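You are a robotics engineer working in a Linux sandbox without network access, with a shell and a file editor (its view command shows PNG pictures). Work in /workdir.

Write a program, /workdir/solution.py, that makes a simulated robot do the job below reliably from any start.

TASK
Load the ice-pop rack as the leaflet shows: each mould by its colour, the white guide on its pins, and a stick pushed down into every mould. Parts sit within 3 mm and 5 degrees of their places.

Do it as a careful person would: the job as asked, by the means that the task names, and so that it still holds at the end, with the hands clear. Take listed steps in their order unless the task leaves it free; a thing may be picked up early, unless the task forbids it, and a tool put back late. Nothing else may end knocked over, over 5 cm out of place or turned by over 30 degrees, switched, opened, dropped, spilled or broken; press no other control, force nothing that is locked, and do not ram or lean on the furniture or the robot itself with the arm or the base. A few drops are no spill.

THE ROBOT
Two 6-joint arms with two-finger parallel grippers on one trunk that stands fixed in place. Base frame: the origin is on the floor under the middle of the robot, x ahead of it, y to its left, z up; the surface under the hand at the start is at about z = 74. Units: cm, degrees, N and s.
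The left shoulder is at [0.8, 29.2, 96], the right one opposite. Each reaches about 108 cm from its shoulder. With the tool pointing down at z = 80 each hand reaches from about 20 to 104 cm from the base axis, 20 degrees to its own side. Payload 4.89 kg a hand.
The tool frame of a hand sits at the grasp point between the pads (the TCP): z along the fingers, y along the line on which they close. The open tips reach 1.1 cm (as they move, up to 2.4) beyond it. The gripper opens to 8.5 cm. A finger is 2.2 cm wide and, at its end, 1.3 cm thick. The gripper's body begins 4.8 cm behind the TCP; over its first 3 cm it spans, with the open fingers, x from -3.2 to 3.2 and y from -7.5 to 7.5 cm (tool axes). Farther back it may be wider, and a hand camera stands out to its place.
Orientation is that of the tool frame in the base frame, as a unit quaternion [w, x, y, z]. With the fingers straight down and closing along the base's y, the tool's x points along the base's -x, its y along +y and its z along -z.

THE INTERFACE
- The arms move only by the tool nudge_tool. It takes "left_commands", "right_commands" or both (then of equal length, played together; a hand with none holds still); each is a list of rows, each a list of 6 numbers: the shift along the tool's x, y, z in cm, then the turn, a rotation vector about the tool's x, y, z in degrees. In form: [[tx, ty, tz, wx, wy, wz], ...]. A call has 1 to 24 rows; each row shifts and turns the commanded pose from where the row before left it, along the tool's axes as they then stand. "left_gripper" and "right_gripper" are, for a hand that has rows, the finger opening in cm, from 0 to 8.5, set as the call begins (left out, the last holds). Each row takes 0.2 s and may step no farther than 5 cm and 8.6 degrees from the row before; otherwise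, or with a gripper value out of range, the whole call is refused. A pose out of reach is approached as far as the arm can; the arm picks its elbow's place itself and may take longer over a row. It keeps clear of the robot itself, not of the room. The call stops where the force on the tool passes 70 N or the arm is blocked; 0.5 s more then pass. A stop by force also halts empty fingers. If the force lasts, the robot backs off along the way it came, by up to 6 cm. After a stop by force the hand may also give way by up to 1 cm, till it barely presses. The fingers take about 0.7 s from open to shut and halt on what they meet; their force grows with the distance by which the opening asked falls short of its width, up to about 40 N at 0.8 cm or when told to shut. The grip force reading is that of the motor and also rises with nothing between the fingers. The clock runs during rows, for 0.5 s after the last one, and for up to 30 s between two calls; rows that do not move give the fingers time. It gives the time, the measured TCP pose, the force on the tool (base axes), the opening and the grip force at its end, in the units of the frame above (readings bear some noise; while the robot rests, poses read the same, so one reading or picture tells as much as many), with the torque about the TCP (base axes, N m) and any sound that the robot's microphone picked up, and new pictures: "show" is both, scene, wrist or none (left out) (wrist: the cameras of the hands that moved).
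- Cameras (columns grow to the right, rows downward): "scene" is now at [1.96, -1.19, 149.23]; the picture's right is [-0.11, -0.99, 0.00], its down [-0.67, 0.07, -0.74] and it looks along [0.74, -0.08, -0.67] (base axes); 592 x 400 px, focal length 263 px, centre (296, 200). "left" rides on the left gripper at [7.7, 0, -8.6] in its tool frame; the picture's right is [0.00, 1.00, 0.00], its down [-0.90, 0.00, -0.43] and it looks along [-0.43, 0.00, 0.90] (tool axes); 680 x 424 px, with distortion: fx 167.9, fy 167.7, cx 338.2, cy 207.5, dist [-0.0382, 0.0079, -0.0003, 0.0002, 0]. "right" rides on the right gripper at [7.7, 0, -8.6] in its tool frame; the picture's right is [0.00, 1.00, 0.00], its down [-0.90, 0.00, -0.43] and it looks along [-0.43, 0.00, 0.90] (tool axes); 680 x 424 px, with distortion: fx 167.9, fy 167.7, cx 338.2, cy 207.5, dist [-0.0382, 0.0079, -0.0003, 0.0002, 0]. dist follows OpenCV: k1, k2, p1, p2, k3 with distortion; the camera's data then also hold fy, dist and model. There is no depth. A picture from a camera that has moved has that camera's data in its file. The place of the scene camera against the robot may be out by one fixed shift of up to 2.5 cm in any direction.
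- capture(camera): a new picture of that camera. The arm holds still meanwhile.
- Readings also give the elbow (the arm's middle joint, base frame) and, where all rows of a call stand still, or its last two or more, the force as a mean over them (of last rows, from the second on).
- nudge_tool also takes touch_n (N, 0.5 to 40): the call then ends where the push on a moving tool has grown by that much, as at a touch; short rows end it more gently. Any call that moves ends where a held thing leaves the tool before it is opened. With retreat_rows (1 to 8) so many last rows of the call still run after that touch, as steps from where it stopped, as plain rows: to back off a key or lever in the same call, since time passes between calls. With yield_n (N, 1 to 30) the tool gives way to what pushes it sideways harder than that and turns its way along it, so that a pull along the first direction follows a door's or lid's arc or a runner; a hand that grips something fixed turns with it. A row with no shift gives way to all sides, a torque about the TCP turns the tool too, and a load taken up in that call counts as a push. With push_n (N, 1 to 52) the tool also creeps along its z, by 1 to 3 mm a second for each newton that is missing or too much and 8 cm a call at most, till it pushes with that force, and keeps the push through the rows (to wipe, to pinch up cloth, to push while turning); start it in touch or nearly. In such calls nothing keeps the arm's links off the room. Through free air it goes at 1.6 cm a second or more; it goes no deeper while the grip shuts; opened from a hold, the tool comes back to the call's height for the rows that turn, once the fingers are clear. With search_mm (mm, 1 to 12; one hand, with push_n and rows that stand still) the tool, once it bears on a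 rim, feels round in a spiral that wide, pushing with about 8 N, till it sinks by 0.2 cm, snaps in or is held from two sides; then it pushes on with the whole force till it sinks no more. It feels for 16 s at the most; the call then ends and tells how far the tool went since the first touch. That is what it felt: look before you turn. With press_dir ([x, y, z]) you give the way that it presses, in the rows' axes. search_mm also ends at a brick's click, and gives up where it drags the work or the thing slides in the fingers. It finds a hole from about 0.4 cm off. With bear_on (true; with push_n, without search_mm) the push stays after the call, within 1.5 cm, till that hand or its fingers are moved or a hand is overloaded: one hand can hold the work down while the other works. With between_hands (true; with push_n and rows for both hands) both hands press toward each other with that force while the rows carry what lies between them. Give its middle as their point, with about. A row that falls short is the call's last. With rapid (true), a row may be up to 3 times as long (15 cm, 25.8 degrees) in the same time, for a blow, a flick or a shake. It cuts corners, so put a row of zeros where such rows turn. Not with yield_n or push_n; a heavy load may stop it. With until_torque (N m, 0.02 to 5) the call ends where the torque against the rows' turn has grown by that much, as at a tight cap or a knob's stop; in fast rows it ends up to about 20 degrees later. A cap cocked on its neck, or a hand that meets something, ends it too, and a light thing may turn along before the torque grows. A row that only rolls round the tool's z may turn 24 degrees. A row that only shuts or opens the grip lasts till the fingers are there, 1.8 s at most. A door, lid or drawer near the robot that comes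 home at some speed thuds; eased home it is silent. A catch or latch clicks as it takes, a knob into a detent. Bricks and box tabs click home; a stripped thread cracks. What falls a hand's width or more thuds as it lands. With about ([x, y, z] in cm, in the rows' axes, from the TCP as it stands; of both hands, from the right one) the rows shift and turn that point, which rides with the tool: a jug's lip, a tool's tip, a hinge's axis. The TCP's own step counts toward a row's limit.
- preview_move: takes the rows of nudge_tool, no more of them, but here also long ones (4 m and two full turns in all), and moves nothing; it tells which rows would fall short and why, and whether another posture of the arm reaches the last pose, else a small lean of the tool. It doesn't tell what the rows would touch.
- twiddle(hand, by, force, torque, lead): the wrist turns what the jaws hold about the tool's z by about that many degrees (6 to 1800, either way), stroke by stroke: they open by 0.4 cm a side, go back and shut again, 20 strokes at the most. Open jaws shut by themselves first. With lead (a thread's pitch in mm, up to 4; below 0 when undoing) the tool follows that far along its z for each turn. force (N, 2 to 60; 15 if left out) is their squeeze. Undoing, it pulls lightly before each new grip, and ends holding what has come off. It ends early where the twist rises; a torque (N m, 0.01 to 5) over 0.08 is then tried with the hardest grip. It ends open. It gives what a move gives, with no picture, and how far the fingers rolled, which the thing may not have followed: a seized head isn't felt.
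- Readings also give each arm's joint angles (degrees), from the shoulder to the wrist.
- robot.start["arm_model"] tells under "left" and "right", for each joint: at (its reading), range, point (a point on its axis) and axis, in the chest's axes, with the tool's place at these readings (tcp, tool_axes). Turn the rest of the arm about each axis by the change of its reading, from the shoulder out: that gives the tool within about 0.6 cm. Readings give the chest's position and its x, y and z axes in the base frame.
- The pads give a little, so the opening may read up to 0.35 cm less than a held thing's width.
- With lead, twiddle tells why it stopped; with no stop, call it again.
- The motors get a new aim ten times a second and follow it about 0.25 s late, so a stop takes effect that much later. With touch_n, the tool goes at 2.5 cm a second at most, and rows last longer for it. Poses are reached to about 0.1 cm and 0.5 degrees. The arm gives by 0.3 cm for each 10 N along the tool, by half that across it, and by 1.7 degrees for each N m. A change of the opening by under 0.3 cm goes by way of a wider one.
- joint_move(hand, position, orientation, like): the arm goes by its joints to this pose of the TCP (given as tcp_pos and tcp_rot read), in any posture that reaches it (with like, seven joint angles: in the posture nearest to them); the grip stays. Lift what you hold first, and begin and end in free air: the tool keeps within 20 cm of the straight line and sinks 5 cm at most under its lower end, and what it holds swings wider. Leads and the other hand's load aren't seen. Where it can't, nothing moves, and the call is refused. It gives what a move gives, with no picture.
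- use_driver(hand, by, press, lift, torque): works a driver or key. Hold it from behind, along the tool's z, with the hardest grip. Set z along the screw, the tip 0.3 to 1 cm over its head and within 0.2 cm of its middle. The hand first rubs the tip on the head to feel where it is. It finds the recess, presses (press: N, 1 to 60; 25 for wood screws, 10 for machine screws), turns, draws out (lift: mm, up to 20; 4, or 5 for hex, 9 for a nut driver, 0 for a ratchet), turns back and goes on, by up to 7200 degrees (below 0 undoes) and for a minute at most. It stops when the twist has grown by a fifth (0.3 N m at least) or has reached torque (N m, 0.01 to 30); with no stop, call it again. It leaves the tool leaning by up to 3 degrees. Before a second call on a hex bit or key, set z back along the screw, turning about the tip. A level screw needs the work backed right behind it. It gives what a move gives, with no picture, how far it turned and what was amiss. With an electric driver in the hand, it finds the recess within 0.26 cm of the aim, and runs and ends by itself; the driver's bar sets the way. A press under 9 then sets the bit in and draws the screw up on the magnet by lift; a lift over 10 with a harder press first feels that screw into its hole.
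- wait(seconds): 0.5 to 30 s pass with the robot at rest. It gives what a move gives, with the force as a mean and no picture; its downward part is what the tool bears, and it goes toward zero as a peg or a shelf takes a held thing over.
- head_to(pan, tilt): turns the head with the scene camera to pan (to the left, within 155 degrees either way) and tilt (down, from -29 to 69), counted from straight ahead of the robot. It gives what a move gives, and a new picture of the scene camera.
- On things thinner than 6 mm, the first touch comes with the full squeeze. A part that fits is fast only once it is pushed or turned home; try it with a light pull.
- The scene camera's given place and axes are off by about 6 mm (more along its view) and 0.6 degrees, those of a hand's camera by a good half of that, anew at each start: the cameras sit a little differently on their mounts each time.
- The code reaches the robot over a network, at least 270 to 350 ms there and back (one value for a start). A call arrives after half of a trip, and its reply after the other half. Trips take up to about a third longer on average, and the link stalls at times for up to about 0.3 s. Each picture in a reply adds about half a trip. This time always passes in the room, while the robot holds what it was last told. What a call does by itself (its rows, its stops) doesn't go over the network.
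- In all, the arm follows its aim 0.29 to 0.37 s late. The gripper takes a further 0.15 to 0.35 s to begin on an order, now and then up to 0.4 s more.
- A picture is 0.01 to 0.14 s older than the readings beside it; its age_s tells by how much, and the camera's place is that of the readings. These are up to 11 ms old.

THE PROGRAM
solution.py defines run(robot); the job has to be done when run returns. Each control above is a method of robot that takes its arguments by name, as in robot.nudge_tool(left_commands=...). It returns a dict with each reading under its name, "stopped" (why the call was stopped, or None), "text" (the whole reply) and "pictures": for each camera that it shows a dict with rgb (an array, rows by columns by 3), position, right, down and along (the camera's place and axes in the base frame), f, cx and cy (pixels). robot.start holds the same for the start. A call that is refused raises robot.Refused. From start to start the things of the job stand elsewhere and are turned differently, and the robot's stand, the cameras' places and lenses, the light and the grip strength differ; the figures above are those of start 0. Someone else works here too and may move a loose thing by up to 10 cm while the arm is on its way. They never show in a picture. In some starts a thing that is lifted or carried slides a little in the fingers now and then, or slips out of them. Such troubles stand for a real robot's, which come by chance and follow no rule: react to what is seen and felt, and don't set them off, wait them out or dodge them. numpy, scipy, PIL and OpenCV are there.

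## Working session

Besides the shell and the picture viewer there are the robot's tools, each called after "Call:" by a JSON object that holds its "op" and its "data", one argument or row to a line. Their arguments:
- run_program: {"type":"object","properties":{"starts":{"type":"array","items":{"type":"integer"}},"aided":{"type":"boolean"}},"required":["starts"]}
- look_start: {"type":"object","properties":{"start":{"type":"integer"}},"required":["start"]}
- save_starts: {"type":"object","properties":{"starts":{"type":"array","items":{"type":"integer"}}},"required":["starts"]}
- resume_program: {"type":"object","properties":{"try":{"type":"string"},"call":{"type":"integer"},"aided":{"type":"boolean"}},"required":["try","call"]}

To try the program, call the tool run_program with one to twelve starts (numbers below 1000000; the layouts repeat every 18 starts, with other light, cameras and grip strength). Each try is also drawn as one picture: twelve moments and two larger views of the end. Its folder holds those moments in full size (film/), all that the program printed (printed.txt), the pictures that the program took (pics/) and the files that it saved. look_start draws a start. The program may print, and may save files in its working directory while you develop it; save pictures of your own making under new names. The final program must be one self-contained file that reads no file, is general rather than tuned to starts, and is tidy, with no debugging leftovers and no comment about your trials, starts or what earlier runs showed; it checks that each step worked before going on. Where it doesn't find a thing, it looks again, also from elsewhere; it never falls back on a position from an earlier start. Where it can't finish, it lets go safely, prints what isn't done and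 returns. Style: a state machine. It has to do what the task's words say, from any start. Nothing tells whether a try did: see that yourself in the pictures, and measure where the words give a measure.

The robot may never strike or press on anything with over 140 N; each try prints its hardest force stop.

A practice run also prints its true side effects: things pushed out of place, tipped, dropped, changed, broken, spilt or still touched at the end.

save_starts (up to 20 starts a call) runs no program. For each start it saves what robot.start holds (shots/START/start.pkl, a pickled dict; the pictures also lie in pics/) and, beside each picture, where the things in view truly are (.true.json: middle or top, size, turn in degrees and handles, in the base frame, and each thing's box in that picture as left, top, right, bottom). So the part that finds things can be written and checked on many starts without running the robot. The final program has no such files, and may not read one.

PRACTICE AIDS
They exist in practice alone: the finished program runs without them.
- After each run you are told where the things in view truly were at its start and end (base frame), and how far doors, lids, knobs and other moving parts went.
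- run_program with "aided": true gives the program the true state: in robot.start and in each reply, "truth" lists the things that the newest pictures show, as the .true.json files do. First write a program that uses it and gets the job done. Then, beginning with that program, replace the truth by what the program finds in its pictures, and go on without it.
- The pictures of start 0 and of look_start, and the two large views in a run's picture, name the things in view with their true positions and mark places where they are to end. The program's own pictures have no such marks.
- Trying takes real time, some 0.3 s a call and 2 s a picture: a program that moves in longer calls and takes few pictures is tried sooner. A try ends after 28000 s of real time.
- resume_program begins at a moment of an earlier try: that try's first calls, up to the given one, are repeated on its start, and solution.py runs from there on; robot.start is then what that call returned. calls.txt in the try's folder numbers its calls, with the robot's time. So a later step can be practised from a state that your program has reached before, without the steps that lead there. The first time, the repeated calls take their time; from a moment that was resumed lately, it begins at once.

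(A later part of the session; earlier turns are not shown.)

```bash
cd /workdir && cat src/10_geometry.py src/20_arm.py
```

```text
"""Load the ice-pop rack: moulds by colour, the guide on its pins, a stick in every mould.

Lengths are in cm and angles in degrees. A thing's own frame stands in the middle of its
foot, with z up and x along its longer side.
"""
import itertools
import math
from dataclasses import dataclass, field

import cv2
import numpy as np
from scipy import ndimage
from scipy.optimize import least_squares
from scipy.spatial.transform import Rotation

# ---------------------------------------------------------------------------- the parts

TABLE_Z = 74.0
SIZE = {
    "rack": (27.0, 16.0, 6.0),
    "mould": (5.2, 2.4, 9.5),
    "guide": (26.8, 13.2, 0.4),
    "stick": (1.0, 0.2, 11.4),
    "holder": (14.4, 9.0, 4.0),
}
HANDLE = (4.0, 1.2, 3.0)
COLUMNS, ROWS = (-8.25, -2.75, 2.75, 8.25), (-3.4, 3.4)
PIN_X, PIN_TOP, LABEL_Y = 12.2, 11.8, 7.1
MOULD_SEAT, GUIDE_SEAT, STICK_SEAT = 0.7, 10.2, 4.0
TRAY_FLOOR, TRAY_TOP = 0.5, 3.3
HOLDER_COLUMNS, HOLDER_ROWS, HOLDER_FLOOR = (-5.4, -1.8, 1.8, 5.4), (-2.5, 2.5), 0.7
FLAVOURS_BY_HUE = ("hibiscus", "mamey", "pineapple", "lime")
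LEAFLET_STEPS = (("lime", "mamey"), ("pineapple", "hibiscus"))

UP = np.array([0.0, 0.0, 1.0])
HANDS = ("left", "right")


# ----------------------------------------------------------------------------- geometry

def unit(v):
    return v / np.maximum(np.linalg.norm(v, axis=-1, keepdims=True), 1e-9)


def wrap(angle, period=360.0):
    return (angle + period / 2) % period - period / 2


def turn(rotvec):
    return cv2.Rodrigues(np.radians(np.asarray(rotvec, float)))[0]


def turn_z(angle):
    return turn([0, 0, angle])


def rotvec_of(matrix):
    return Rotation.from_matrix(matrix).as_rotvec(degrees=True)


class Pose:
    """A rigid placement: position p and axes R."""

    def __init__(self, p=(0, 0, 0), R=None):
        self.p = np.array(p, float)
        self.R = np.eye(3) if R is None else R

    def __matmul__(self, other):
        return Pose(self.p + self.R @ other.p, self.R @ other.R)

    def __call__(self, points):
        return np.asarray(points, float) @ self.R.T + self.p

    def inverse(self):
        return Pose(-self.R.T @ self.p, self.R.T)

    def shifted(self, by):
        return Pose(self.p + by, self.R)

    def raised(self, by):
        return self.shifted(by * UP)

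    def varied(self, x, pivot=(0, 0, 0)):
        """Shifted by x[:3] and turned by x[3:] about pivot, all in the pose's own axes."""
        R = turn(x[3:6])
        return self @ Pose(x[:3] + pivot - R @ pivot, R)

    @property
    def yaw(self):
        return math.degrees(math.atan2(-self.R[0, 1], self.R[1, 1]))

    @property
    def lean(self):
        return math.degrees(math.acos(min(1.0, max(-1.0, self.R[2, 2]))))


def upright(x, y, z, yaw):
    return Pose((x, y, z), turn_z(yaw))


def tool_axes(yaw, tilt):
    """Fingers down, then swung by tilt toward the heading yaw; the camera trails behind."""
    return turn_z(yaw) @ turn([0, -tilt, 0]) @ np.diag([-1.0, 1.0, -1.0])


@dataclass
class Box:
    pose: Pose
    half: np.ndarray

    def corners(self):
        return self.pose(np.array(list(itertools.product((-1, 1), repeat=3))) * self.half)

    def balls(self, smallest=0.5):
        """Rows of x, y, z and radius: balls that fill the box."""
        radius = self.half.min()
        spans = [np.linspace(radius - h, h - radius, 1 + math.ceil(1.6 * (h - radius) / max(radius, smallest)))
                 for h in self.half]
        centres = self.pose(list(itertools.product(*spans)))
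        return np.c_[centres, np.full(len(centres), radius)]


def block(pose, size, at=(0, 0, 0)):
    """A box of that size whose foot stands at a point of the pose's frame."""
    half = np.array(size) / 2
    return Box(pose @ Pose(at + half * UP), half)


class Boxes:
    """Many boxes, for tests against many points at once."""

    def __init__(self, boxes):
        self.axes = np.array([b.pose.R for b in boxes]).reshape(-1, 3, 3)
        self.centres = np.array([b.pose.p for b in boxes]).reshape(-1, 1, 3)
        self.halves = np.array([b.half for b in boxes]).reshape(-1, 1, 3)

    def distance(self, points):
        over = np.abs((points - self.centres) @ self.axes) - self.halves
        outside = np.sqrt((np.maximum(over, 0) ** 2).sum(2))
        return (outside + np.minimum(over.max(2), 0)).min(0, initial=np.inf)

    def hide(self, eye, points):
        """Which points are hidden from the eye by one of the boxes."""
        start = (eye - self.centres) @ self.axes
        way = (points - eye) @ self.axes
        way = np.where(np.abs(way) < 1e-9, 1e-9, way)
        a, b = (-self.halves - start) / way, (self.halves - start) / way
        enter, leave = np.minimum(a, b).max(2), np.maximum(a, b).min(2)
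        return ((enter < leave) & (enter < 0.995) & (leave > 0)).any(0)


@dataclass(eq=False)
class Thing:
    """A part on the table. Its pose is None while it isn't known where it is."""
    kind: str
    pose: Pose = None
    flavour: str = ""
    place: tuple = None

    @property
    def name(self):
        return f"{self.flavour} {self.kind}".strip()

    def boxes(self, pose=None):
        pose = pose or self.pose
        boxes = [block(pose, SIZE[self.kind])]
        if self.kind == "guide":
            boxes.append(block(pose, HANDLE, (0, 0, SIZE["guide"][2])))
        if self.kind == "rack":
            for x in (-PIN_X, PIN_X):
                boxes.append(block(pose, (1.4, 1.4, GUIDE_SEAT), (x, 0, 0)))
                boxes.append(block(pose, (0.7, 0.7, PIN_TOP), (x, 0, 0)))
        return boxes


# ------------------------------------------------------------------------ hands and arms

CAMERA_AT = np.array([7.7, 0.0, -8.6])
FULL_OPENING = 8.5


def finger_reach(opening):
    """How far the tips stand beyond the tool's origin; they swing on links 5.7 cm long."""
    return min(2.4, math.sqrt(5.7 ** 2 - (opening / 2 - 0.5) ** 2) - 3.2)


def hand_boxes(opening):
    """The gripper's fingers, links and body in the tool frame."""
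    inner, tip = opening / 2, finger_reach(opening)

    def bar(a, b, width, thickness):
        a, b = np.r_[0, a], np.r_[0, b]
        along = unit(b - a)
        axes = np.array([[1, 0, 0], np.cross(along, [1, 0, 0]), along]).T
        return Box(Pose((a + b) / 2, axes), np.array([width, thickness, np.linalg.norm(b - a)]) / 2)

    boxes = [bar((0, -4.8), (0, -14), 6.4, 7.5)]
    for s in (-1, 1):
        boxes += [
            bar((s * (inner + 0.67), tip), (s * (inner + 0.67), tip - 4.0), 2.2, 1.34),
            bar((s * (inner + 0.4), tip - 4.5), (s * (inner + 3.2), tip - 5.2), 2.2, 1.5),
            bar((s * (inner + 0.75), tip - 3.9), (s * 1.3, -7.7), 3.9, 1.3),
            bar((s * (4.6 + 0.5 * inner), tip - 4.4), (s * (5.7 + 0.2 * inner), -8.5), 2.8, 1.8),
        ]
    return boxes


def hand_balls(opening, cache={}):
    key = round(opening, 1)
    if key not in cache:
        tip = finger_reach(key)
        corners = [(x, s * (key / 2 + y), tip, 0) for x in (-1.1, 1.1) for y in (0, 1.3) for s in (-1, 1)]
        camera = [(8.1, 0, -9.6, 2.8), (5.5, 0, -12.0, 2.5)]
        cache[key] = np.vstack([b.balls() for b in hand_boxes(key)] + [corners, camera])
    return cache[key]


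class Arm:
    """Closed-form kinematics of one arm, with the elbow up and the wrist outward."""

    def __init__(self, hand, start):
        model = start["arm_model"][hand]
        point, axis = np.array(model["point"]), unit(np.array(model["axis"], float))
        wrist = point[5] + axis[5] * ((point[6] - point[5]) @ axis[5])
        self.mirror = np.array([1.0, -1.0 if hand == "left" else 1.0, 1.0])
        self.base = point[0] + np.array(start["chest position"])
        self.upper = np.linalg.norm(np.cross(point[3] - point[1], axis[1]))
        self.fore = np.linalg.norm(np.cross(point[4] - point[3], axis[1]))
        self.offset = abs((wrist - point[0]) @ axis[1])
        self.knuckle = abs((wrist - point[4]) @ axis[5])
        self.tool = abs((np.array(model["tcp"]) - wrist) @ axis[6])
        self.ranges = np.array(model["range"])[[0, 1, 3, 4, 5, 6]]

    def solve(self, pose, least_bend=13.0):
        """The joint angles and balls that cover the links, or None where out of reach."""
        x, z = pose.R[:, 0] * self.mirror, pose.R[:, 2] * self.mirror
        wrist = (pose.p - self.base) * self.mirror - self.tool * z
        radius = math.hypot(wrist[0], wrist[1])
        if radius < self.offset + 5:
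            return None
        swing = math.atan2(wrist[1], wrist[0]) - math.asin(self.offset / radius)
        c, s = math.cos(swing), math.sin(swing)
        out, side = np.array([c, s, 0]), np.array([-s, c, 0])
        forward, rise = -z[2], z @ out
        link = (forward * out + rise * UP) / max(math.hypot(forward, rise), 1e-6)
        end = wrist - self.knuckle * link - self.offset * side
        r, h = end @ out, end[2]
        cosine = (r * r + h * h - self.upper ** 2 - self.fore ** 2) / (2 * self.upper * self.fore)
        if not -1 < cosine < math.cos(math.radians(least_bend)):
            return None
        bend = math.acos(cosine)
        lift = math.atan2(r, h) - math.atan2(self.fore * math.sin(bend), self.upper + self.fore * cosine)
        pitch = lift + bend + math.atan2(rise, forward)
        roll = math.atan2(-np.linalg.det([link, x, z]), -link @ x)
        angles = np.degrees([swing, lift, bend, pitch, math.acos(np.clip(z @ side, -1, 1)), roll])
        if (angles < self.ranges[:, 0] + 3).any() or (angles > self.ranges[:, 1] - 3).any():
            return None
        elbow = self.upper * (math.sin(lift) * out + math.cos(lift) * UP)
        joint = end + self.offset * side
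        centres = np.array([wrist + 10 * z, wrist + 5 * z, wrist, wrist - 2 * z, wrist - 5 * link,
                            joint, joint - 2 * link, end + 9 * side, end + 4.5 * side, end, end - 1.3 * side]
                           + [end + (elbow - end) * k / 8 for k in range(1, 9)])
        radii = np.r_[np.full(11, 4.3), np.linspace(4.3, 6.3, 8)]
        return angles, np.c_[centres * self.mirror + self.base, radii]
```

```bash
cd /workdir && cat src/40_plan.py tplan.py
```

```text
# ------------------------------------------------------------------------------ planning

CARRY_HEIGHT = 13.4       # of a carried thing's foot above the table
STRANGER_HEIGHT = 19.0    # assumed for whatever stands on the table and is not of this job
GRIP_POINT = {"mould": (8.6, 0.5), "guide": (2.2, 1.1), "stick": (10.1, 1.1)}
PLAY = {"mould": 1.3, "guide": 2.0, "stick": 1.4}


@dataclass
class Grasp:
    """A hand's hold on a thing: tool is the tool's pose in the thing's frame."""
    hand: str
    tool: Pose
    width: float
    opening: float
    cost: float


@dataclass
class Transfer:
    grasp: Grasp
    goal: Pose
    cost: float
    final: bool = True


def grasps_of(kind):
    """Every way to hold a thing with the pads flat on two of its sides."""
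    size = HANDLE if kind == "guide" else SIZE[kind]
    height, back = GRIP_POINT[kind]
    for hand, yaw, tilt in itertools.product(HANDS, (0, 90, 180, 270), range(-55, 56, 5)):
        lengthwise = yaw % 180 != 0
        width = size[0] if lengthwise else size[1]
        axes = tool_axes(yaw, tilt)
        cost = (tilt / 20) ** 2 + 0.03 * abs(tilt) + 0.04 * max(0, -tilt)
        cost += {"mould": 4 * lengthwise, "stick": 5 * lengthwise, "guide": 3 * (not lengthwise)}[kind]
        yield Grasp(hand, Pose(height * UP - back * axes[:, 2], axes), width, width + PLAY[kind], cost)


def both_ways(pose):
    return [pose, pose @ upright(0, 0, 0, 180)]


class Space:
    """The room as the arms have to know it, with some things left out."""

    def __init__(self, world, arms, without=()):
        self.world, self.arms = world, arms
        things = [t for t in world.things() if t.pose is not None and t not in without]
        self.boxes = Boxes([b for t in things for b in t.boxes()])

    def gaps(self, balls):
        """The least distances of the balls from known things, the wall and strange things."""
        centres, radii = balls[:, :3], balls[:, 3]
        heights = centres[:, 2] - radii - self.world.table_z
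        low = heights < STRANGER_HEIGHT + 3
        known = strange = np.inf
        if low.any():
            known = min((self.boxes.distance(centres[low]) - radii[low]).min(), heights.min())
        table = self.world.table
        if table is None:
            return known, np.inf, strange
        if low.any():
            for beside, top in ((table.from_strangers, STRANGER_HEIGHT), (table.from_tray, TRAY_TOP)):
                gap = np.maximum(table.read(beside, centres[low]) - radii[low], heights[low] - top)
                strange = min(strange, gap.min())
        return known, (table.from_wall(centres) - radii).min(), strange

    def check(self, hand, pose, opening, load=None, least=0.1):
        """The cost of a hand's pose and its joint angles; the cost is infinite where it can't be."""
        solution = self.arms[hand].solve(pose)
        if solution is None:
            return np.inf, None
        angles, links = solution
        balls = hand_balls(opening) if load is None else np.vstack([hand_balls(opening), load])
        known, wall, strange = self.gaps(np.c_[pose(balls[:, :3]), balls[:, 3]])
        arm_known, arm_wall, arm_strange = self.gaps(links)
        known, wall, strange = min(known, arm_known - 0.5), min(wall, arm_wall), min(strange, arm_strange)
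        if known < least or wall < 0.5:
            return np.inf, angles
        cost = 3 * max(0, 0.7 - known) + 2 * max(0, 2.0 - wall) + 2 * max(0, 1.5 - strange)
        return cost + max(0, 26 - angles[2]) / 5 + max(0, abs(angles[5]) - 150) / 20, angles

    def visit_cost(self, grasp, pose, height):
        """The cost of coming straight down from height to hold a thing at pose."""
        tool = pose @ grasp.tool
        above = tool.raised(max(0, self.world.table_z + height - pose.p[2]))
        if self.arms[grasp.hand].solve(above) is None:
            return np.inf
        cost, low = self.check(grasp.hand, tool, grasp.opening)
        if not np.isfinite(cost):
            return cost
        extra, high = self.check(grasp.hand, above, grasp.opening)
        return np.inf if high is None or abs(high[5] - low[5]) > 90 else cost + extra / 2

    def pick_options(self, kind, pose, height):
        options = [(g.cost + self.visit_cost(g, pose, height), g) for g in grasps_of(kind)]
        return sorted((o for o in options if np.isfinite(o[0])), key=lambda o: o[0])

    def best_transfer(self, options, goals, height, limit=np.inf):
        """The cheapest of the picks that can also set the thing down at one of the goals."""
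        best = None
        for cost, grasp in options:
            if cost >= limit:
                break
            for goal in goals:
                for way in both_ways(goal):
                    total = cost + self.visit_cost(grasp, way, height)
                    total += abs(wrap((way @ grasp.tool).yaw)) / 180
                    if total < limit:
                        best, limit = Transfer(grasp, way, total), total
        return best

    def route(self, hand, start, end, opening, load=None):
        """Poses that lead from start to end through free air, or None."""
        base = self.arms[hand].base
        routes = [[start, end]]
        for inward, lift in ((0, 4), (8, 0), (8, 5), (18, 3), (28, 8)):
            shift = [lift * UP + inward * unit((base - p.p) * [1, 1, 0]) for p in (start, end)]
            away = np.array([0, inward / 2 if hand == "right" else 0, 0])
            routes.append([start, start.shifted(shift[0] + away), end.shifted(shift[1] + away), end])
        best, lowest = None, np.inf
        for rank, corners in enumerate(routes):
            for rounds in (0, -1, 1):
                poses = []
                for k, (a, b) in enumerate(zip(corners, corners[1:])):
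                    poses += glide(a, b, rounds=rounds if k == len(corners) // 2 - 1 else 0)
                cost = rank + self._route_cost(hand, start, poses, opening, load)
                if cost < lowest:
                    best, lowest = poses, cost
                if np.isfinite(cost):
                    break
            if lowest <= rank + 3:
                break
        return best

    def _route_cost(self, hand, start, poses, opening, load):
        arm = self.arms[hand]
        solutions = [arm.solve(p, least_bend=9) for p in [start] + poses]
        if any(s is None for s in solutions[1:]):
            return np.inf
        rolls = [s[0][5] for s in solutions if s is not None]
        if np.abs(np.diff(rolls)).max(initial=0) > 90:
            return np.inf
        balls = hand_balls(opening) if load is None else np.vstack([hand_balls(opening), load])
        gaps = np.array([self.gaps(np.vstack([np.c_[p(balls[:, :3]), balls[:, 3]], s[1]]))
                         for p, s in zip([start] + poses, solutions) if s is not None])
        allowed = np.minimum(np.minimum(gaps[0], gaps[-1]) - 0.2, (0.9, 1.5, 1.5))
        short = np.maximum(allowed - gaps.min(0), 0)
        return np.inf if short[:2].any() else 3 * short[2]


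def glide(start, end, step=4.6, rounds=0):
    """Poses, one per row, from start to end with a soft start and stop.

    The turn is split into one about the vertical and the rest, so an upright load stays upright.
    """
    swing = wrap(end.yaw - start.yaw) + 360 * rounds
    rest = rotvec_of((turn_z(swing) @ start.R).T @ end.R)
    work = max(np.linalg.norm(end.p - start.p) / step, math.hypot(swing, np.linalg.norm(rest)) / 7.6)
    count = math.ceil(work + 1) if work > 0.5 else 1
    weights = np.ones(count)
    weights[[0, -1]] = 0.5
    return [Pose(start.p + t * (end.p - start.p), turn_z(t * swing) @ start.R @ turn(t * rest))
            for t in np.cumsum(weights) / weights.sum()]

import json,pickle,time,sys
exec(''.join(open(f'src/{n}.py').read() for n in ('10_geometry','20_arm','40_plan')))
np.set_printoptions(precision=1,suppress=True)
d=pickle.load(open('shots/16/start.pkl','rb')); arms={h:Arm(h,d) for h in HANDS}
print(vars(arms['left']))
errs=[]
for r in pickle.load(open('runs/003_start16/log.pkl','rb')):
    for h in HANDS:
        q=r[h+'_tcp_rot']; s=arms[h].solve(Pose(r[h+'_tcp_pos'],Rotation.from_quat(q[1:]+q[:1]).as_matrix()))
        if s: errs.append(s[0]-np.array(r[h+'_joint angles'])[[0,1,3,4,5,6]])
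print(np.abs(errs).max(0))
EDGE=[-66,-66,-61.4,-57,-56,-56.5,-61,-58.5,-67,-60,-71.6,-72,-72,-67.7,-61.4,-56.6,-55,-56]
class Tab:
    def __init__(s,y): s.y=y; s.from_strangers=s.from_tray=None
    def read(s,m,p): return np.full(len(p),99.)
    def from_wall(s,p): return p[:,1]-s.y+1
class W: pass
def desc(t): 
    if t is None: return 'NONE'
    g=t.grasp; tl=t.goal@g.tool
    return f"{g.hand[0]}{'L' if g.width in(5.2,4.0,1.0) else 'F'}{np.degrees(np.arcsin(-g.tool.R[2,0])):.0f}/{tl.yaw:.0f}:{t.cost:.1f}"
for s in range(18):
    th={}
    for c in ['scene','left','right']:
        for t in json.load(open(f'shots/{s}/pics/000_{c}.true.json'))['things']: th[(t['name'],tuple(t['centre']))]=t
    T=list(th.values()); P=lambda t,o=0: upright(*t['centre'][:2],t['foot_top_z'][0],t['yaw']+o)
    rack=[Thing('rack',P(t)) for t in T if 'rack' in t['name']][0]; guide=[Thing('guide',P(t)) for t in T if 'guide' in t['name']][0]
    moulds=[Thing('mould',P(t,90),t['name'].split()[0]) for t in T if 'mould' in t['name']]
    st=[t for t in T if 'pop stick' in t['name']]; R=turn_z(st[0]['yaw']); loc=np.array([t['centre'] for t in st])@R
    hp=Pose(R@[loc[:,0].min()+5.4,(loc[:,1].min()+loc[:,1].max())/2,74],R); holder=Thing('holder',hp)
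    sticks=[Thing('stick',hp@upright(u,v,.7,90)) for u in HOLDER_COLUMNS for v in HOLDER_ROWS]
    w=W(); w.table_z=74; w.table=Tab(EDGE[s]); w.things=lambda:[rack,guide,holder]+moulds+sticks
    col=dict(zip(('mamey','lime','hibiscus','pineapple'),COLUMNS)); out=[]; t0=time.time(); used={}
    for fl in ('lime','mamey','pineapple','hibiscus'):
        for k,m in enumerate([m for m in moulds if m.flavour==fl]):
            sp=Space(w,arms,[m]); goal=rack.pose@upright(col[fl],ROWS[1-k],.7,90)
            o=sp.pick_options('mould',m.pose,CARRY_HEIGHT); t=sp.best_transfer(o,[goal],CARRY_HEIGHT)
            out.append(desc(t)+('' if t else '('+(desc(Transfer(o[0][1],m.pose,o[0][0])) if o else 'NOPICK')+')')); m.pose=goal
    sp=Space(w,arms,[guide]); goal=rack.pose.raised(10.2); out.append('| '+desc(sp.best_transfer(sp.pick_options('guide',guide.pose,CARRY_HEIGHT),[goal],CARRY_HEIGHT))+' |'); guide.pose=goal
    for m,(u,v) in zip(sticks,itertools.product(COLUMNS,ROWS)):
        sp=Space(w,arms,[m]); goal=rack.pose@upright(u,v,4,90)
        out.append(desc(sp.best_transfer(sp.pick_options('stick',m.pose,CARRY_HEIGHT),[goal],16.5))); m.pose=goal
    print(s,' '.join(out),round(time.time()-t0,1))
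```

```bash
cd /workdir && cat dev.py t2.py xlib.py up.py sh.py lt.py explore1.py; cat solution.py | tail -60
```

```text
import numpy as np, cv2, pickle
from scipy.spatial.transform import Rotation as Rot
from scipy.optimize import least_squares
from scipy import ndimage as ndi
from PIL import Image
def rz(a): 
    c,s=np.cos(np.radians(a)),np.sin(np.radians(a)); return np.array([[c,-s,0],[s,c,0],[0,0,1]])
class V:
    def __init__(s,p,cam):
        s.cam=cam; s.rgb=p['rgb']; s.img=p['rgb'].astype(np.float32); s.p0=np.array(p['position']); R=np.array([p['right'],p['down'],p['along']]).T
        u,_,vt=np.linalg.svd(R); s.R0=u@vt
        s.f=np.array([p['f'],p.get('fy',p['f'])]); s.c=np.array([p['cx'],p['cy']]); s.d=np.array(p.get('dist',np.zeros(5)))
    def pose(s,cal): return s.p0+s.R0@cal[:3], s.R0@Rot.from_rotvec(cal[3:6],degrees=True).as_matrix()
    def proj(s,P,cal=np.zeros(6)):
        p,R=s.pose(cal); X=(P-p)@R; x=X[...,0]/X[...,2]; y=X[...,1]/X[...,2]; r=x*x+y*y; k1,k2,p1,p2,k3=s.d
        g=1+r*(k1+r*(k2+r*k3))
        uv=np.stack([x*g+2*p1*x*y+p2*(r+2*x*x),y*g+p1*(r+2*y*y)+2*p2*x*y],-1)*s.f+s.c
        if len(cal)>6: uv=(uv-s.c)*(1+cal[6]/100)+s.c+cal[7:9]
        return uv
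    def rect(s,c,yaw,w,h,res,cal=np.zeros(6)):
        a,b=np.meshgrid(np.arange(-w/2,w/2+1e-6,res),np.arange(-h/2,h/2+1e-6,res))
        P=np.stack([a,-b,0*a],-1)@rz(yaw).T+c
        uv=s.proj(P,cal).astype(np.float32)
        return cv2.remap(s.rgb,uv[...,0],uv[...,1],cv2.INTER_CUBIC)
def views(path):
    out=[]
    for r in pickle.load(open(path,'rb')):
        for c,p in (r.get('pictures') or {}).items():
            v=V(p,c); v.r=r; out.append(v)
    return out
def grid(im,w,h,res):
    im=im.copy()
    for x in range(-int(w/2),int(w/2)+1):
        for y in range(-int(h/2),int(h/2)+1):
            cv2.circle(im,(int(round((x+w/2)/res)),int(round((h/2-y)/res))),2 if x%5==0 and y%5==0 else 1,(0,0,255),-1)
    return im
def rrect(cx,cy,w,h,r,z,nw,nh,nc=1,m=0.8):
    P=[];N=[]
    for s in (-1,1):
        for t in (np.linspace(-1,1,nh) if nh>1 else [0])[:nh]: P.append([cx+s*w/2,cy+t*(h/2-r)*m,z]); N.append([s,0,0])
        for t in (np.linspace(-1,1,nw) if nw>1 else [0])[:nw]: P.append([cx+t*(w/2-r)*m,cy+s*h/2,z]); N.append([0,s,0])
    for sx in (-1,1):
        for sy in (-1,1):
            for k in range(nc):
                a=(k+1)/(nc+1)*np.pi/2
                P.append([cx+sx*(w/2-r+r*np.cos(a)),cy+sy*(h/2-r+r*np.sin(a)),z]); N.append([sx*np.cos(a),sy*np.sin(a),0])
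    return np.array(P,float),np.array(N,float)
def measure(v,P,N,cal,L,mode='any'):
    T=np.cross(N,[0,0,1.]); uv=v.proj(P,cal); t=v.proj(P+0.01*T,cal)-uv; t/=np.linalg.norm(t,axis=1)[:,None]
    n=np.c_[-t[:,1],t[:,0]]; n*=np.sign(((v.proj(P+0.01*N,cal)-uv)*n).sum(1))[:,None]
    s=np.arange(-L-1,L+1.01,0.25)
    prof=0
    for o in (-1,0,1):
        q=(uv[:,None]+n[:,None]*s[None,:,None]+o*t[:,None]).astype(np.float32)
        prof=prof+cv2.remap(v.img,q[...,0],q[...,1],cv2.INTER_CUBIC)/3
    g=ndi.gaussian_filter1d(prof,2.5,axis=1,order=1)*4
    if mode=='any': a=np.linalg.norm(g,axis=2)
    elif mode=='up': a=g.sum(2)/1.73
    elif mode=='down': a=-g.sum(2)/1.73
    elif mode=='chroma': a=np.linalg.norm(g-g.mean(2,keepdims=True),axis=2)
    k=a[:,4:-4].argmax(1)+4; i=np.arange(len(P)); a0,a1,a2=a[i,k-1],a[i,k],a[i,k+1]
    d=s[k]+0.25*np.clip(0.5*(a0-a2)/np.minimum(a0-2*a1+a2,-1e-6),-1,1)
    ok=(a1>6)&(a1>=a0)&(a1>=a2)&(uv[:,0]>5)&(uv[:,0]<675)&(uv[:,1]>5)&(uv[:,1]<419)&(prof.max(2).min(1)>(55))|False
    return uv+n*d[:,None],n,ok
def ray(v,uv,cal=np.zeros(6)):
    p,R=v.pose(cal); K=np.array([[v.f[0],0,v.c[0]],[0,v.f[1],v.c[1]],[0,0,1]])
    uv=np.array(uv,float)
    xy=cv2.undistortPointsIter(uv.reshape(1,1,2),K,v.d,None,None,(3,50,1e-9)).ravel(); d=R@np.r_[xy,1]; return p,d/np.linalg.norm(d)
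def tri(rays):
    A=sum(np.eye(3)-np.outer(d,d) for p,d in rays); b=sum((np.eye(3)-np.outer(d,d))@p for p,d in rays); return np.linalg.solve(A,b)
def onz(r,z): return r[0]+r[1]*(z-r[0][2])/r[1][2]
from dev import *
import sys
vs=views('runs/003_start16/log.pkl')
def rack(d):
    G=[]
    px,py,hw,hh,hr,lw,ly,lh=d
    for i in (-1.5,-.5,.5,1.5):
        for j in (-.5,.5):
            G.append((*rrect(i*5.5*px,j*py,hw,hh,hr,0,2,5),'any'))
            G.append((*rrect(i*5.5*px,2*j*ly,lw,lh,0,0,5,2,0,.6),'chroma'))
    G.append((*rrect(0,0,27,16,0,0,0,12,0,.9),'any'))
    return G
def guide(d):
    W,H,hx,hd=d
    G=[(*rrect(0,0,W,H,0,0,20,10,0,.9),'chroma')]
    for s in (-1,1): G.append((*rrect(s*hx,0,hd,hd,hd/2,0,1,1,2),'up'))
    return G
def model(x):
    out=[]
    for G,p in ((rack(x[:8]),x[12:16]),(guide(x[8:12]),x[16:20])):
        for P,N,m in G: out.append((P@rz(p[3]).T+p[:3],N@rz(p[3]).T,m))
    return out
x=np.r_[1,6.8,2.4,5,.5,4.4,7.15,1.6, 26.8,13.2,12.2,.8, 76.5,-12.2,80,-88, 95,-12,74.4,-90, np.zeros(9),np.zeros(9)]
use=[0,1,2,3,4,5,6,7,18,19,20,21,22,26,27,30,31,33]
free=np.ones(len(x),bool); free[0]=False
if len(sys.argv)<2: free[[26,27,28,35,36,37]]=False
cal=lambda x,v: x[20:29] if v.cam=='right' else x[29:38]
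for L in (6,4,3,2,1.5,1.5):
    M=model(x); obs=[]
    for i in use:
        v=vs[i]; o=[measure(v,P,N,cal(x,v),L,m) for P,N,m in M]
        obs.append((v,*[np.concatenate([a[k] for a in o]) for k in range(3)]))
    def res(y,sep=False):
        z=x.copy(); z[free]=y; P=np.concatenate([a[0] for a in model(z)])
        r=[((v.proj(P[ok],cal(z,v))-q[ok])*n[ok]).sum(1) for v,q,n,ok in obs]
        return r if sep else np.concatenate(r)
    r=least_squares(res,x[free],loss='cauchy',f_scale=L/5); x[free]=r.x
np.set_printoptions(precision=3,suppress=True,linewidth=150)
print(x[:8],x[8:12],x[12:16],x[16:20],x[20:29],x[29:],sep='\n')
print([(i,len(a),round(float(np.median(abs(a))),2)) for i,a in zip(use,res(r.x,True))])
np.save('/tmp/x.npy',x)
import numpy as np, pickle, time
from scipy.spatial.transform import Rotation as Rot
np.set_printoptions(precision=2,suppress=True,linewidth=200)
def quat(q): return Rot.from_quat([q[1],q[2],q[3],q[0]]).as_matrix()
DOWN=np.diag([-1.,1,-1])
def rz(a): return Rot.from_euler('z',a,degrees=True).as_matrix()
def ori(yaw=0,tilt=0,roll=0):
    return rz(yaw)@Rot.from_euler('y',-tilt,degrees=True).as_matrix()@Rot.from_euler('x',roll,degrees=True).as_matrix()@DOWN
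class B:
    def __init__(s,robot):
        s.r=robot; s.last=robot.start; s.log=[]; s.cmd={h:s.pose(h) for h in ('left','right')}
    def pose(s,h): return np.array(s.last[h+'_tcp_pos']),quat(s.last[h+'_tcp_rot'])
    def move(s,h,p=None,R=None,show='none',step=4,z=2,tag='',g=None,**kw):
        p0,R0=s.cmd[h]; p=p0 if p is None else np.array(p,float); R=R0 if R is None else R
        rv=Rot.from_matrix(R0.T@R).as_rotvec()
        n=int(max(1,np.ceil(np.linalg.norm(p-p0)/step),np.ceil(np.degrees(np.linalg.norm(rv))/8)))
        rows=[]
        if g is not None: kw[h+'_gripper']=g
        for i in range(n):
            Ri=R0@Rot.from_rotvec(rv*i/n).as_matrix()
            rows.append(list(Ri.T@(p-p0)/n)+list(np.degrees(rv)/n))
        rows=[[float(x) for x in r] for r in rows]+[[0]*6]*z
        while rows:
            s.last=s.r.nudge_tool(**{h+'_commands':rows[:24]},show=show if len(rows)<=24 else 'none',**kw); rows=rows[24:]
            if s.last['stopped']: break
        p1,R1=s.pose(h); s.cmd[h]=(p,R)
        if s.last['stopped']: s.cmd[h]=(p1,R1)
        L=s.last; L['tag']=tag
        if tag or L['stopped']: print(len(s.log),tag,p,'err',p1-p,Rot.from_matrix(R1@R.T).as_rotvec(degrees=True),L['stopped'],L[h+'_contact_force'],L[h+'_wrist_torque'],L[h+'_opening'],L[h+'_gripper_force'],[l for l in L['text'].split('\n') if 'ound' in l or 'heard' in l])
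        s.log.append(s.last)
    def near(s,name,p):
        t=[t for t in s.last.get('truth',[]) if name in t['name']]
        if t:
            t=min(t,key=lambda t:np.linalg.norm(np.array(t['centre'])-p)); print('    truth',t['name'],t['centre'],t['yaw'],t['tilt'],t['foot_top_z'])
import sys
from PIL import Image
# up.py out scale file[:x0,y0,x1,y1] ...
out=sys.argv[1]; sc=float(sys.argv[2]); ims=[]
cols=2
for a in sys.argv[3:]:
    if a.startswith('c='): cols=int(a[2:]); continue
    f,*b=a.split(':'); im=Image.open(f).convert('RGB')
    if b: im=im.crop(tuple(map(int,b[0].split(','))))
    ims.append(im.resize((int(im.width*sc),int(im.height*sc)),Image.BICUBIC))
w=max(i.width for i in ims); h=max(i.height for i in ims); cols=min(cols,len(ims))
W=Image.new('RGB',(w*cols,h*((len(ims)+cols-1)//cols)))
for k,i in enumerate(ims): W.paste(i,((k%cols)*w,(k//cols)*h))
W.save(out)
import sys,pickle,numpy as np
from PIL import Image,ImageDraw
# sh.py log out scale cols box idx...
L=pickle.load(open(sys.argv[1],'rb')); sc=float(sys.argv[3]); cols=int(sys.argv[4]); box=tuple(map(int,sys.argv[5].split(','))); ims=[]
for a in sys.argv[6:]:
    p=L[int(a)]['pictures']; p=p.get('right') or p.get('left') or p.get('scene')
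    im=Image.fromarray(p['rgb']).crop(box); im=im.resize((int(im.width*sc),int(im.height*sc)),Image.BICUBIC); ImageDraw.Draw(im).text((4,4),a,fill=(0,0,255)); ims.append(im)
w,h=ims[0].size
W=Image.new('RGB',(w*cols,h*((len(ims)+cols-1)//cols)))
for k,i in enumerate(ims): W.paste(i,((k%cols)*w,(k//cols)*h))
W.save(sys.argv[2])
import json,glob,sys,pickle
for s in range(18):
    th={}
    for c in ['scene','left','right']:
        for t in json.load(open(f'shots/{s}/pics/000_{c}.true.json'))['things']:
            th[(t['name'],tuple(t['centre']))]=t
    d=pickle.load(open(f'shots/{s}/start.pkl','rb'))
    print('START',s,d['left_tcp_pos'],d['right_tcp_pos'],d['head pan, tilt'],d['chest position'])
    ns=0
    for k,t in sorted(th.items()):
        if 'pop stick' in t['name']:
            ns+=1
            print('  st',t['centre'][:2],t['yaw'],end='')
    print(' n',ns)
    for k,t in sorted(th.items()):
        if 'pop stick' in t['name']: continue
        print('   ',t['name'][:9],t['centre'],t['yaw'],t['size'] if 'mould' not in t['name'] else '',end=';')
    print()
import numpy as np, pickle, time
from scipy.spatial.transform import Rotation as Rot
def quat(q): return Rot.from_quat([q[1],q[2],q[3],q[0]]).as_matrix()
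DOWN=np.diag([-1.,1,-1])
def ori(yaw=0,tilt=0,roll=0):
    return Rot.from_euler('z',yaw,degrees=True).as_matrix()@Rot.from_euler('y',-tilt,degrees=True).as_matrix()@Rot.from_euler('x',roll,degrees=True).as_matrix()@DOWN
class B:
    def __init__(s,robot): s.r=robot; s.last=robot.start; s.log=[]
    def pose(s,h): return np.array(s.last[h+'_tcp_pos']),quat(s.last[h+'_tcp_rot'])
    def move(s,h,p,R,show='none',**kw):
        p0,R0=s.pose(h); p=np.array(p,float)
        rv=Rot.from_matrix(R0.T@R).as_rotvec()
        n=int(max(1,np.ceil(np.linalg.norm(p-p0)/4),np.ceil(np.degrees(np.linalg.norm(rv))/8)))
        rows=[]
        for i in range(n):
            Ri=R0@Rot.from_rotvec(rv*i/n).as_matrix()
            rows.append(list(Ri.T@(p-p0)/n)+list(np.degrees(rv)/n))
        rows=[[float(x) for x in r] for r in rows]+[[0]*6]
        while rows:
            t=time.time()
            s.last=s.r.nudge_tool(**{h+'_commands':rows[:24]},show=show if len(rows)<=24 else 'none',**kw); rows=rows[24:]
        p1,R1=s.pose(h)
        print(h,np.round(p,2),'err',np.round(p1-p,2),np.round(Rot.from_matrix(R1@R.T).as_rotvec(degrees=True),2),s.last['stopped'],s.last['time'],s.last[h+'_joint angles'],round(time.time()-t,2))
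        s.log.append(s.last)
def run(robot):
    b=B(robot)
    T={}
    for t in robot.start['truth']: T.setdefault(t['name'],[]).append(t)
    print(robot.start['truth'][:2])
    rack=np.array(T['ice-pop rack'][0]['centre']); guide=np.array(T['slotted stick guide'][0]['centre'])
    st=np.mean([t['centre'] for t in T['ice-pop stick']],0)
    b.move('left',[50,35,105],ori())
    b.move('right',[rack[0],rack[1],105],ori(),'wrist')
    print(b.last['text']); print(b.last.keys())
    for dx,dy,z,yaw,tilt in [(0,0,92,0,0),(4,0,90,0,-20),(0,7,90,0,-20),(0,-7,90,0,-20),(0,0,92,90,0),(0,-6,90,90,-10),(0,0,92,-90,0),(0,6,90,-90,-10),(-8,0,90,0,20),(-14,0,88,0,35)]:
        b.move('right',[rack[0]+dx,rack[1]+dy,z],ori(yaw,tilt),'wrist')
    b.move('right',[rack[0],rack[1],100],ori())
    for dx,dy,z,yaw,tilt in [(-3,0,93,0,0),(-3,0,90,0,-20),(-8,0,90,0,20),(0,0,90,-70,0),(0,0,90,-90,-20)]:
        b.move('right',[st[0]+dx,st[1]+dy,z],ori(yaw,tilt),'wrist')
    b.move('right',[rack[0],rack[1],100],ori())
    for dx,dy,z,yaw,tilt in [(-3,0,92,0,0),(-2,0,86,0,0),(-2,0,90,90,0),(-2,-4,82,90,0),(-2,4,82,90,0),(-2,0,95,90,0)]:
        b.move('right',[guide[0]+dx,guide[1]+dy,z],ori(yaw,tilt),'wrist')
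    b.move('right',[90,-8,100],ori(0,45),'wrist')
    b.move('right',[98,-8,97],ori(0,50),'wrist')
    b.move('right',[60,-40,105],ori(),'both')
    ms=[t for k in T for t in T[k] if 'mould' in k]
    c=np.mean([t['centre'] for t in ms],0)
    b.move('left',[c[0],c[1],105],ori(),'wrist')
    b.move('left',[c[0],c[1],92],ori(),'wrist')
    m=min(ms,key=lambda t:t['centre'][0]); print(m); c=m['centre']
    for dx,dy,z,yaw,tilt in [(0,0,90,0,0),(6,0,88,0,-20),(0,0,88,90,0),(0,0,88,-90,0),(-7,0,88,0,20)]:
        b.move('left',[c[0]+dx,c[1]+dy,z],ori(yaw,tilt),'wrist')
    b.move('left',[c[0],c[1],100],ori(),'wrist',left_gripper=3.5)
    b.move('left',[c[0],c[1],100],ori(),'both',left_gripper=0)
    pickle.dump(b.log,open('log.pkl','wb'))
        rows=[[float(x) for x in r] for r in rows]+[[0]*6]*z
        while rows:
            s.last=s.r.nudge_tool(**{h+'_commands':rows[:24]},show=show if len(rows)<=24 else 'none',**kw); rows=rows[24:]
            if s.last['stopped']: break
        p1,R1=s.pose(h); s.cmd[h]=(p,R)
        if s.last['stopped']: s.cmd[h]=(p1,R1)
        L=s.last; L['tag']=tag
        if tag or L['stopped']: print(len(s.log),tag,p,'err',p1-p,Rot.from_matrix(R1@R.T).as_rotvec(degrees=True),L['stopped'],L[h+'_contact_force'],L[h+'_wrist_torque'],L[h+'_opening'],L[h+'_gripper_force'],[l for l in L['text'].split('\n') if 'ound' in l or 'heard' in l])
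        s.log.append(s.last)
    def near(s,name,p):
        t=[t for t in s.last.get('truth',[]) if name in t['name']]
        if t:
            t=min(t,key=lambda t:np.linalg.norm(np.array(t['centre'])-p)); print('    truth',t['name'],t['centre'],t['yaw'],t['tilt'],t['foot_top_z'])
def run(robot):
    b=B(robot); h='right'
    try: go(b,h)
    finally: pickle.dump(b.log,open('log.pkl','wb'))
def go(b,h):
    rack=np.array([64.7,-12.5,0]); Z=np.array([0,0,1.])
    b.move('left',[50,45,108],ori())
    for dx,dy,z,yaw,tilt in [(6,0,93,0,-15),(0,-4,90,80,0),(0,0,95,0,0),(0,4,90,-80,0),(-3,-12,90,0,15),(-3,12,90,0,15)]:
        b.move(h,rack+[dx,dy,z],ori(yaw,tilt),'wrist')
    for (x,y),(u,v),off in [((71.3,5.4),(2.75,3.4),(0,0)),((63.6,16.0),(8.25,-3.4),(0,.3)),((63.3,5.6),(-2.75,-3.4),(.4,0))]:
        b.move(h,[x,y,90],ori(-2),'wrist',g=3.6,tag='over')
        b.move(h,[x,y,83.5],step=2,show='wrist',tag='down')
        b.move(h,g=0,z=3,show='wrist',tag='shut'); b.near('mould',np.array([x,y,79]))
        b.move(h,[x,y,97],step=2,show='wrist',tag='lift'); b.near('mould',np.array([x,y,92]))
        q=rack+[v+off[0],u+off[1],0]
        b.move(h,q+97*Z,ori())
        b.move(h,q+89.8*Z,show='wrist',tag='above'); b.near('mould',q+85*Z)
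        b.move(h,q+84*Z,step=.5,touch_n=5,tag='in',show='wrist'); b.near('mould',q+80*Z)
        b.move(h,b.cmd[h][0]-1.5*Z,step=.15,touch_n=4,tag='seat',show='wrist'); b.near('mould',q+80*Z)
        b.move(h,g=3.6,z=3,tag='open')
        b.move(h,q+91*Z,show='wrist',tag='up'); b.near('mould',q+80*Z)
    g=np.array([85.8,-10.3,0])
    b.move(h,g+91*Z,ori(-3),g=6)
    b.move(h,g+83*Z,ori(-3),'wrist',tag='over guide')
    b.move(h,g+77.3*Z,step=1,tag='down',show='wrist')
    b.move(h,g=0,z=3,show='wrist',tag='shut'); b.near('guide',g)
    b.move(h,g+91*Z,step=2,show='wrist',tag='lift'); b.near('guide',g)
    b.move(h,rack+91*Z,ori())
    b.move(h,rack+89.6*Z,show='wrist',tag='above'); b.near('guide',g)
    b.move(h,rack+86*Z,step=.2,touch_n=6,show='wrist',tag='seat'); b.near('guide',g)
    b.move(h,g=6,z=3,tag='open')
    b.move(h,rack+94*Z,show='wrist',tag='up'); b.near('guide',g)
    for (x,y),(u,v),off in [((71.8,-29.8),(2.75,3.4),(0,0)),((71.4,-33.4),(8.25,-3.4),(0,.15)),((76.7,-30.6),(-2.75,-3.4),(.3,0))]:
        b.move(h,[x,y,101],ori(-6),g=1.6)
        b.move(h,[x,y,91],ori(-6),'wrist',tag='over')
        b.move(h,[x,y,86.3],step=2,show='wrist',tag='down')
        b.move(h,g=0,z=3,show='wrist',tag='shut'); b.near('pop stick',np.array([x,y,80]))
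        b.move(h,[x,y,102],step=2,show='wrist',tag='lift'); b.near('pop stick',np.array([x,y,96]))
        q=rack+[v+off[0],u+off[1],0]
        b.move(h,q+102*Z,ori())
        b.move(h,q+97.2*Z,show='wrist',tag='above'); b.near('pop stick',q+91*Z)
        b.move(h,q+93*Z,step=.25,touch_n=3,tag='in',show='wrist'); b.near('pop stick',q+88*Z)
        b.move(h,q+87.5*Z,step=.3,touch_n=5,tag='seat',show='wrist'); b.near('pop stick',q+85*Z)
        b.move(h,b.cmd[h][0]-1*Z,step=.1,touch_n=8,tag='more',show='wrist'); b.near('pop stick',q+85*Z)
        b.move(h,g=1.6,z=3,tag='open')
        b.move(h,q+101*Z,show='wrist',tag='up'); b.near('pop stick',q+85*Z)
    b.move(h,rack+[-12,0,95],ori(0,25),'both',g=8.5)
```

View /workdir/start0/pics/000_scene.png

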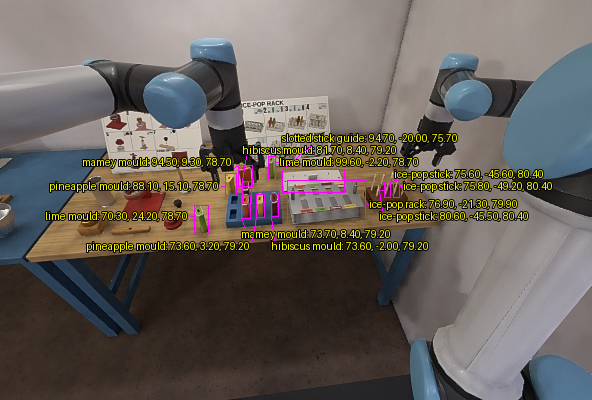

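```bash
cd /workdir && python3 -c "
import pickle
L=pickle.load(open('runs/003_start16/log.pkl','rb'))
for i,r in enumerate(L): print(i,list((r.get('pictures') or {}).keys()),r['right_tcp_pos'],r['left_tcp_pos'])
L=pickle.load(open('runs/005_start7/log.pkl','rb'))
print([(i,r['tag']) for i,r in enumerate(L) if r.get('pictures')])
"; python3 sh.py runs/003_start16/log.pkl /tmp/a.png 1 2 0,0,680,424 1 2 13 27 29 30
```

```text
0 [] [47.41, -29.9, 100.39] [50.1, 34.79, 105.07]
1 ['right'] [76.7, -11.88, 104.68] [50.07, 34.8, 105.09]
2 ['right'] [76.32, -12.69, 92.21] [50.07, 34.8, 105.09]
3 ['right'] [80.69, -12.02, 90.04] [50.1, 34.8, 105.08]
4 ['right'] [76.2, -4.93, 89.93] [50.08, 34.81, 105.08]
5 ['right'] [76.55, -19.51, 90.13] [50.12, 34.77, 105.07]
6 ['right'] [76.55, -12.22, 91.97] [50.12, 34.79, 105.07]
7 ['right'] [76.42, -18.12, 89.9] [50.11, 34.8, 105.07]
8 ['right'] [76.48, -14.99, 91.13] [50.1, 34.8, 105.08]
9 ['right'] [76.46, -14.89, 91.1] [50.1, 34.81, 105.08]
10 ['right'] [76.37, -14.78, 91.13] [50.11, 34.8, 105.08]
11 ['right'] [76.4, -14.68, 91.13] [50.1, 34.81, 105.08]
12 [] [76.39, -14.56, 91.1] [50.1, 34.81, 105.07]
13 ['right'] [76.28, -14.55, 91.12] [50.1, 34.8, 105.08]
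14 ['right'] [76.28, -14.56, 91.11] [50.1, 34.8, 105.08]
15 ['right'] [76.29, -14.45, 91.11] [50.1, 34.8, 105.08]
16 ['right'] [76.28, -14.44, 91.12] [50.1, 34.81, 105.08]
17 ['right'] [76.28, -14.44, 91.11] [50.1, 34.8, 105.08]
18 [] [76.28, -14.44, 91.11] [50.1, 34.8, 105.08]
19 ['right'] [76.3, -14.34, 91.11] [50.1, 34.81, 105.08]
20 ['right'] [76.29, -14.23, 91.11] [50.1, 34.81, 105.08]
21 ['right'] [91.43, -12.34, 90.1] [50.1, 34.81, 105.08]
22 ['right'] [93.12, -16.13, 81.92] [50.11, 34.8, 105.08]
23 ['right'] [92.73, -10.69, 82.01] [50.1, 34.79, 105.09]
24 ['right'] [92.61, -10.98, 84.03] [50.08, 34.79, 105.09]
25 ['right'] [90.06, -8.03, 99.92] [50.09, 34.8, 105.09]
26 ['right'] [98.21, -7.95, 97.14] [50.09, 34.8, 105.09]
27 ['scene', 'right'] [59.51, -39.69, 104.79] [50.1, 34.78, 105.09]
28 ['left'] [59.52, -39.72, 104.8] [80.52, 16.63, 104.98]
29 ['left'] [59.52, -39.72, 104.8] [80.59, 15.94, 91.93]
30 ['left'] [59.52, -39.72, 104.8] [67.68, 8.22, 89.95]
31 ['left'] [59.53, -39.7, 104.8] [74.43, 8.32, 87.94]
32 ['left'] [59.52, -39.72, 104.8] [68.59, 8.21, 87.99]
33 ['left'] [59.52, -39.71, 104.8] [68.34, 8.23, 88.03]
34 ['left'] [59.52, -39.71, 104.8] [61.25, 8.11, 88.12]
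35 ['left'] [59.53, -39.71, 104.8] [68.01, 8.15, 100.05]
36 ['scene', 'left'] [59.52, -39.71, 104.8] [68.45, 8.14, 99.96]
[(1, ''), (2, ''), (3, ''), (4, ''), (5, ''), (6, ''), (7, 'over'), (8, 'down'), (9, 'shut'), (10, 'lift'), (12, 'above'), (13, 'in'), (14, 'seat'), (16, 'up'), (17, 'over'), (18, 'down'), (19, 'shut'), (20, 'lift'), (22, 'above'), (23, 'in'), (24, 'seat'), (26, 'up'), (27, 'over'), (28, 'down'), (29, 'shut'), (30, 'lift'), (32, 'above'), (33, 'in'), (34, 'seat'), (36, 'up'), (38, 'over guide'), (39, 'down'), (40, 'shut'), (41, 'lift'), (43, 'above'), (44, 'seat'), (46, 'up'), (48, 'over'), (49, 'down'), (50, 'shut'), (51, 'lift'), (53, 'above'), (54, 'in'), (55, 'seat'), (56, 'more'), (58, 'up'), (60, 'over'), (61, 'down'), (62, 'shut'), (63, 'lift'), (65, 'above'), (66, 'in'), (67, 'seat'), (68, 'more'), (70, 'up'), (72, 'over'), (73, 'down'), (74, 'shut'), (75, 'lift'), (77, 'above'), (78, 'in'), (79, 'seat'), (80, 'more'), (82, 'up'), (83, '')]
```

View /tmp/a.png

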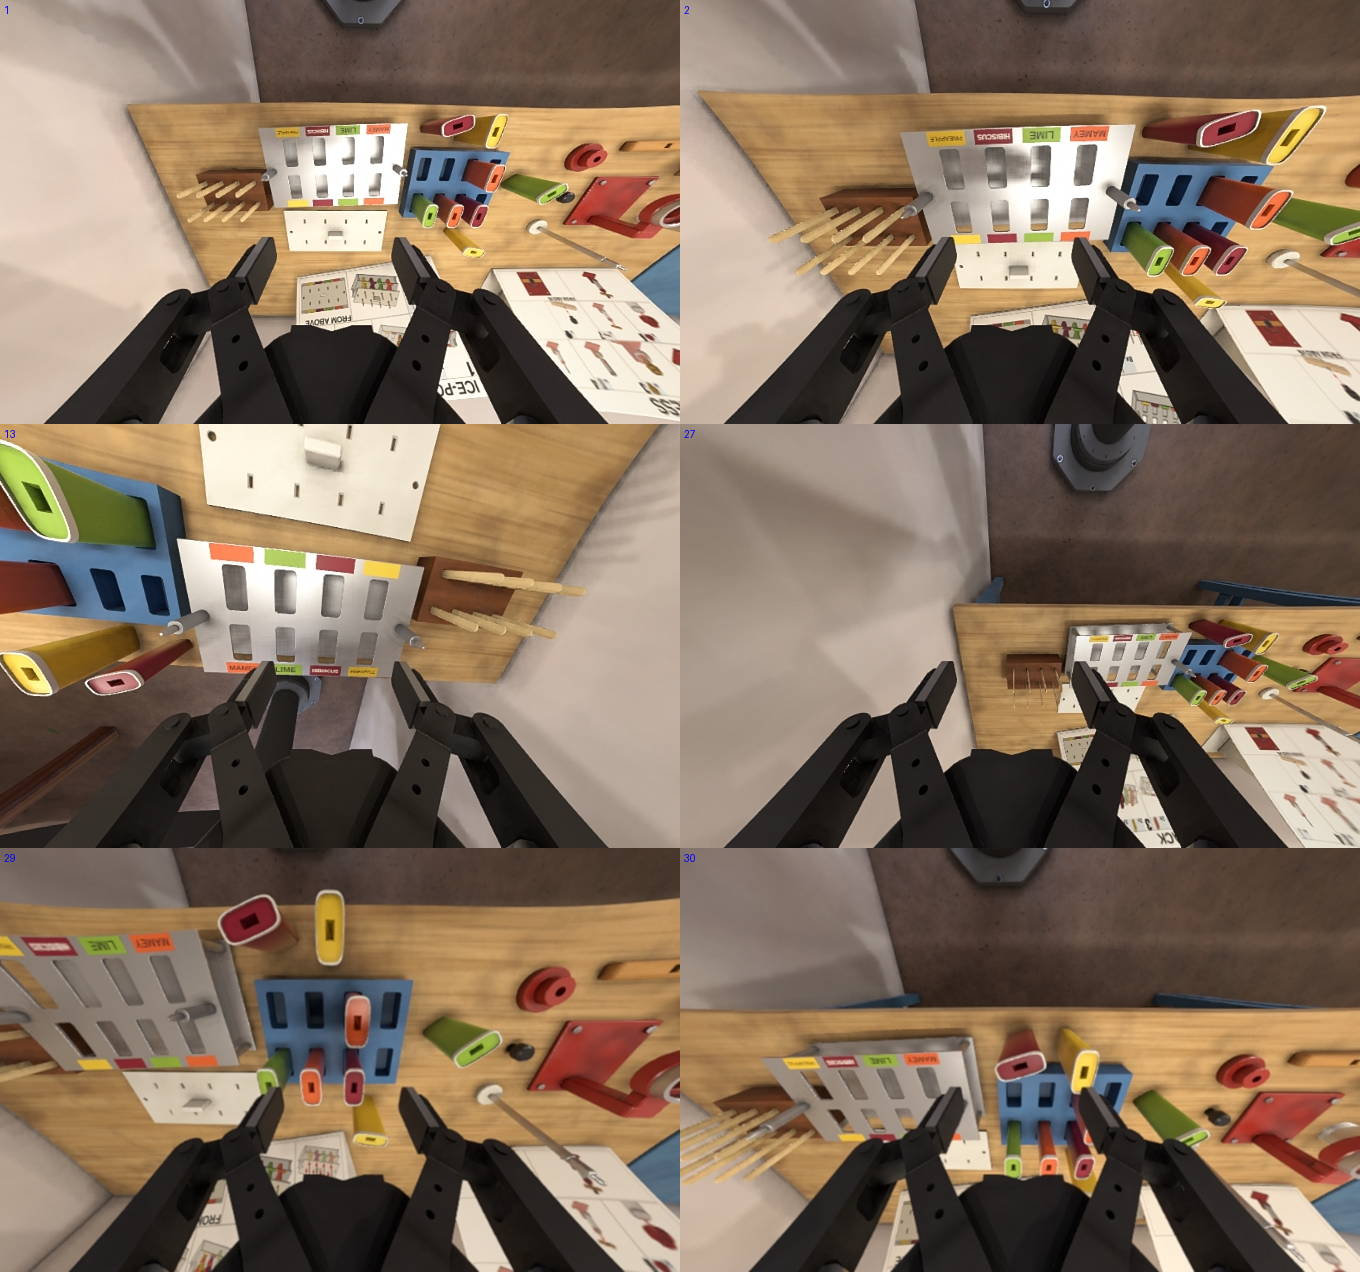

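```bash
cd /workdir && python3 sh.py runs/005_start7/log.pkl /tmp/a.png 1.5 3 190,100,490,400 7 9 10 12 14 16 39 41 43; python3 sh.py runs/005_start7/log.pkl /tmp/b.png 1.5 3 190,80,490,380 46 48 49 50 51 53 54 55 58
```

```text
(no output)
```

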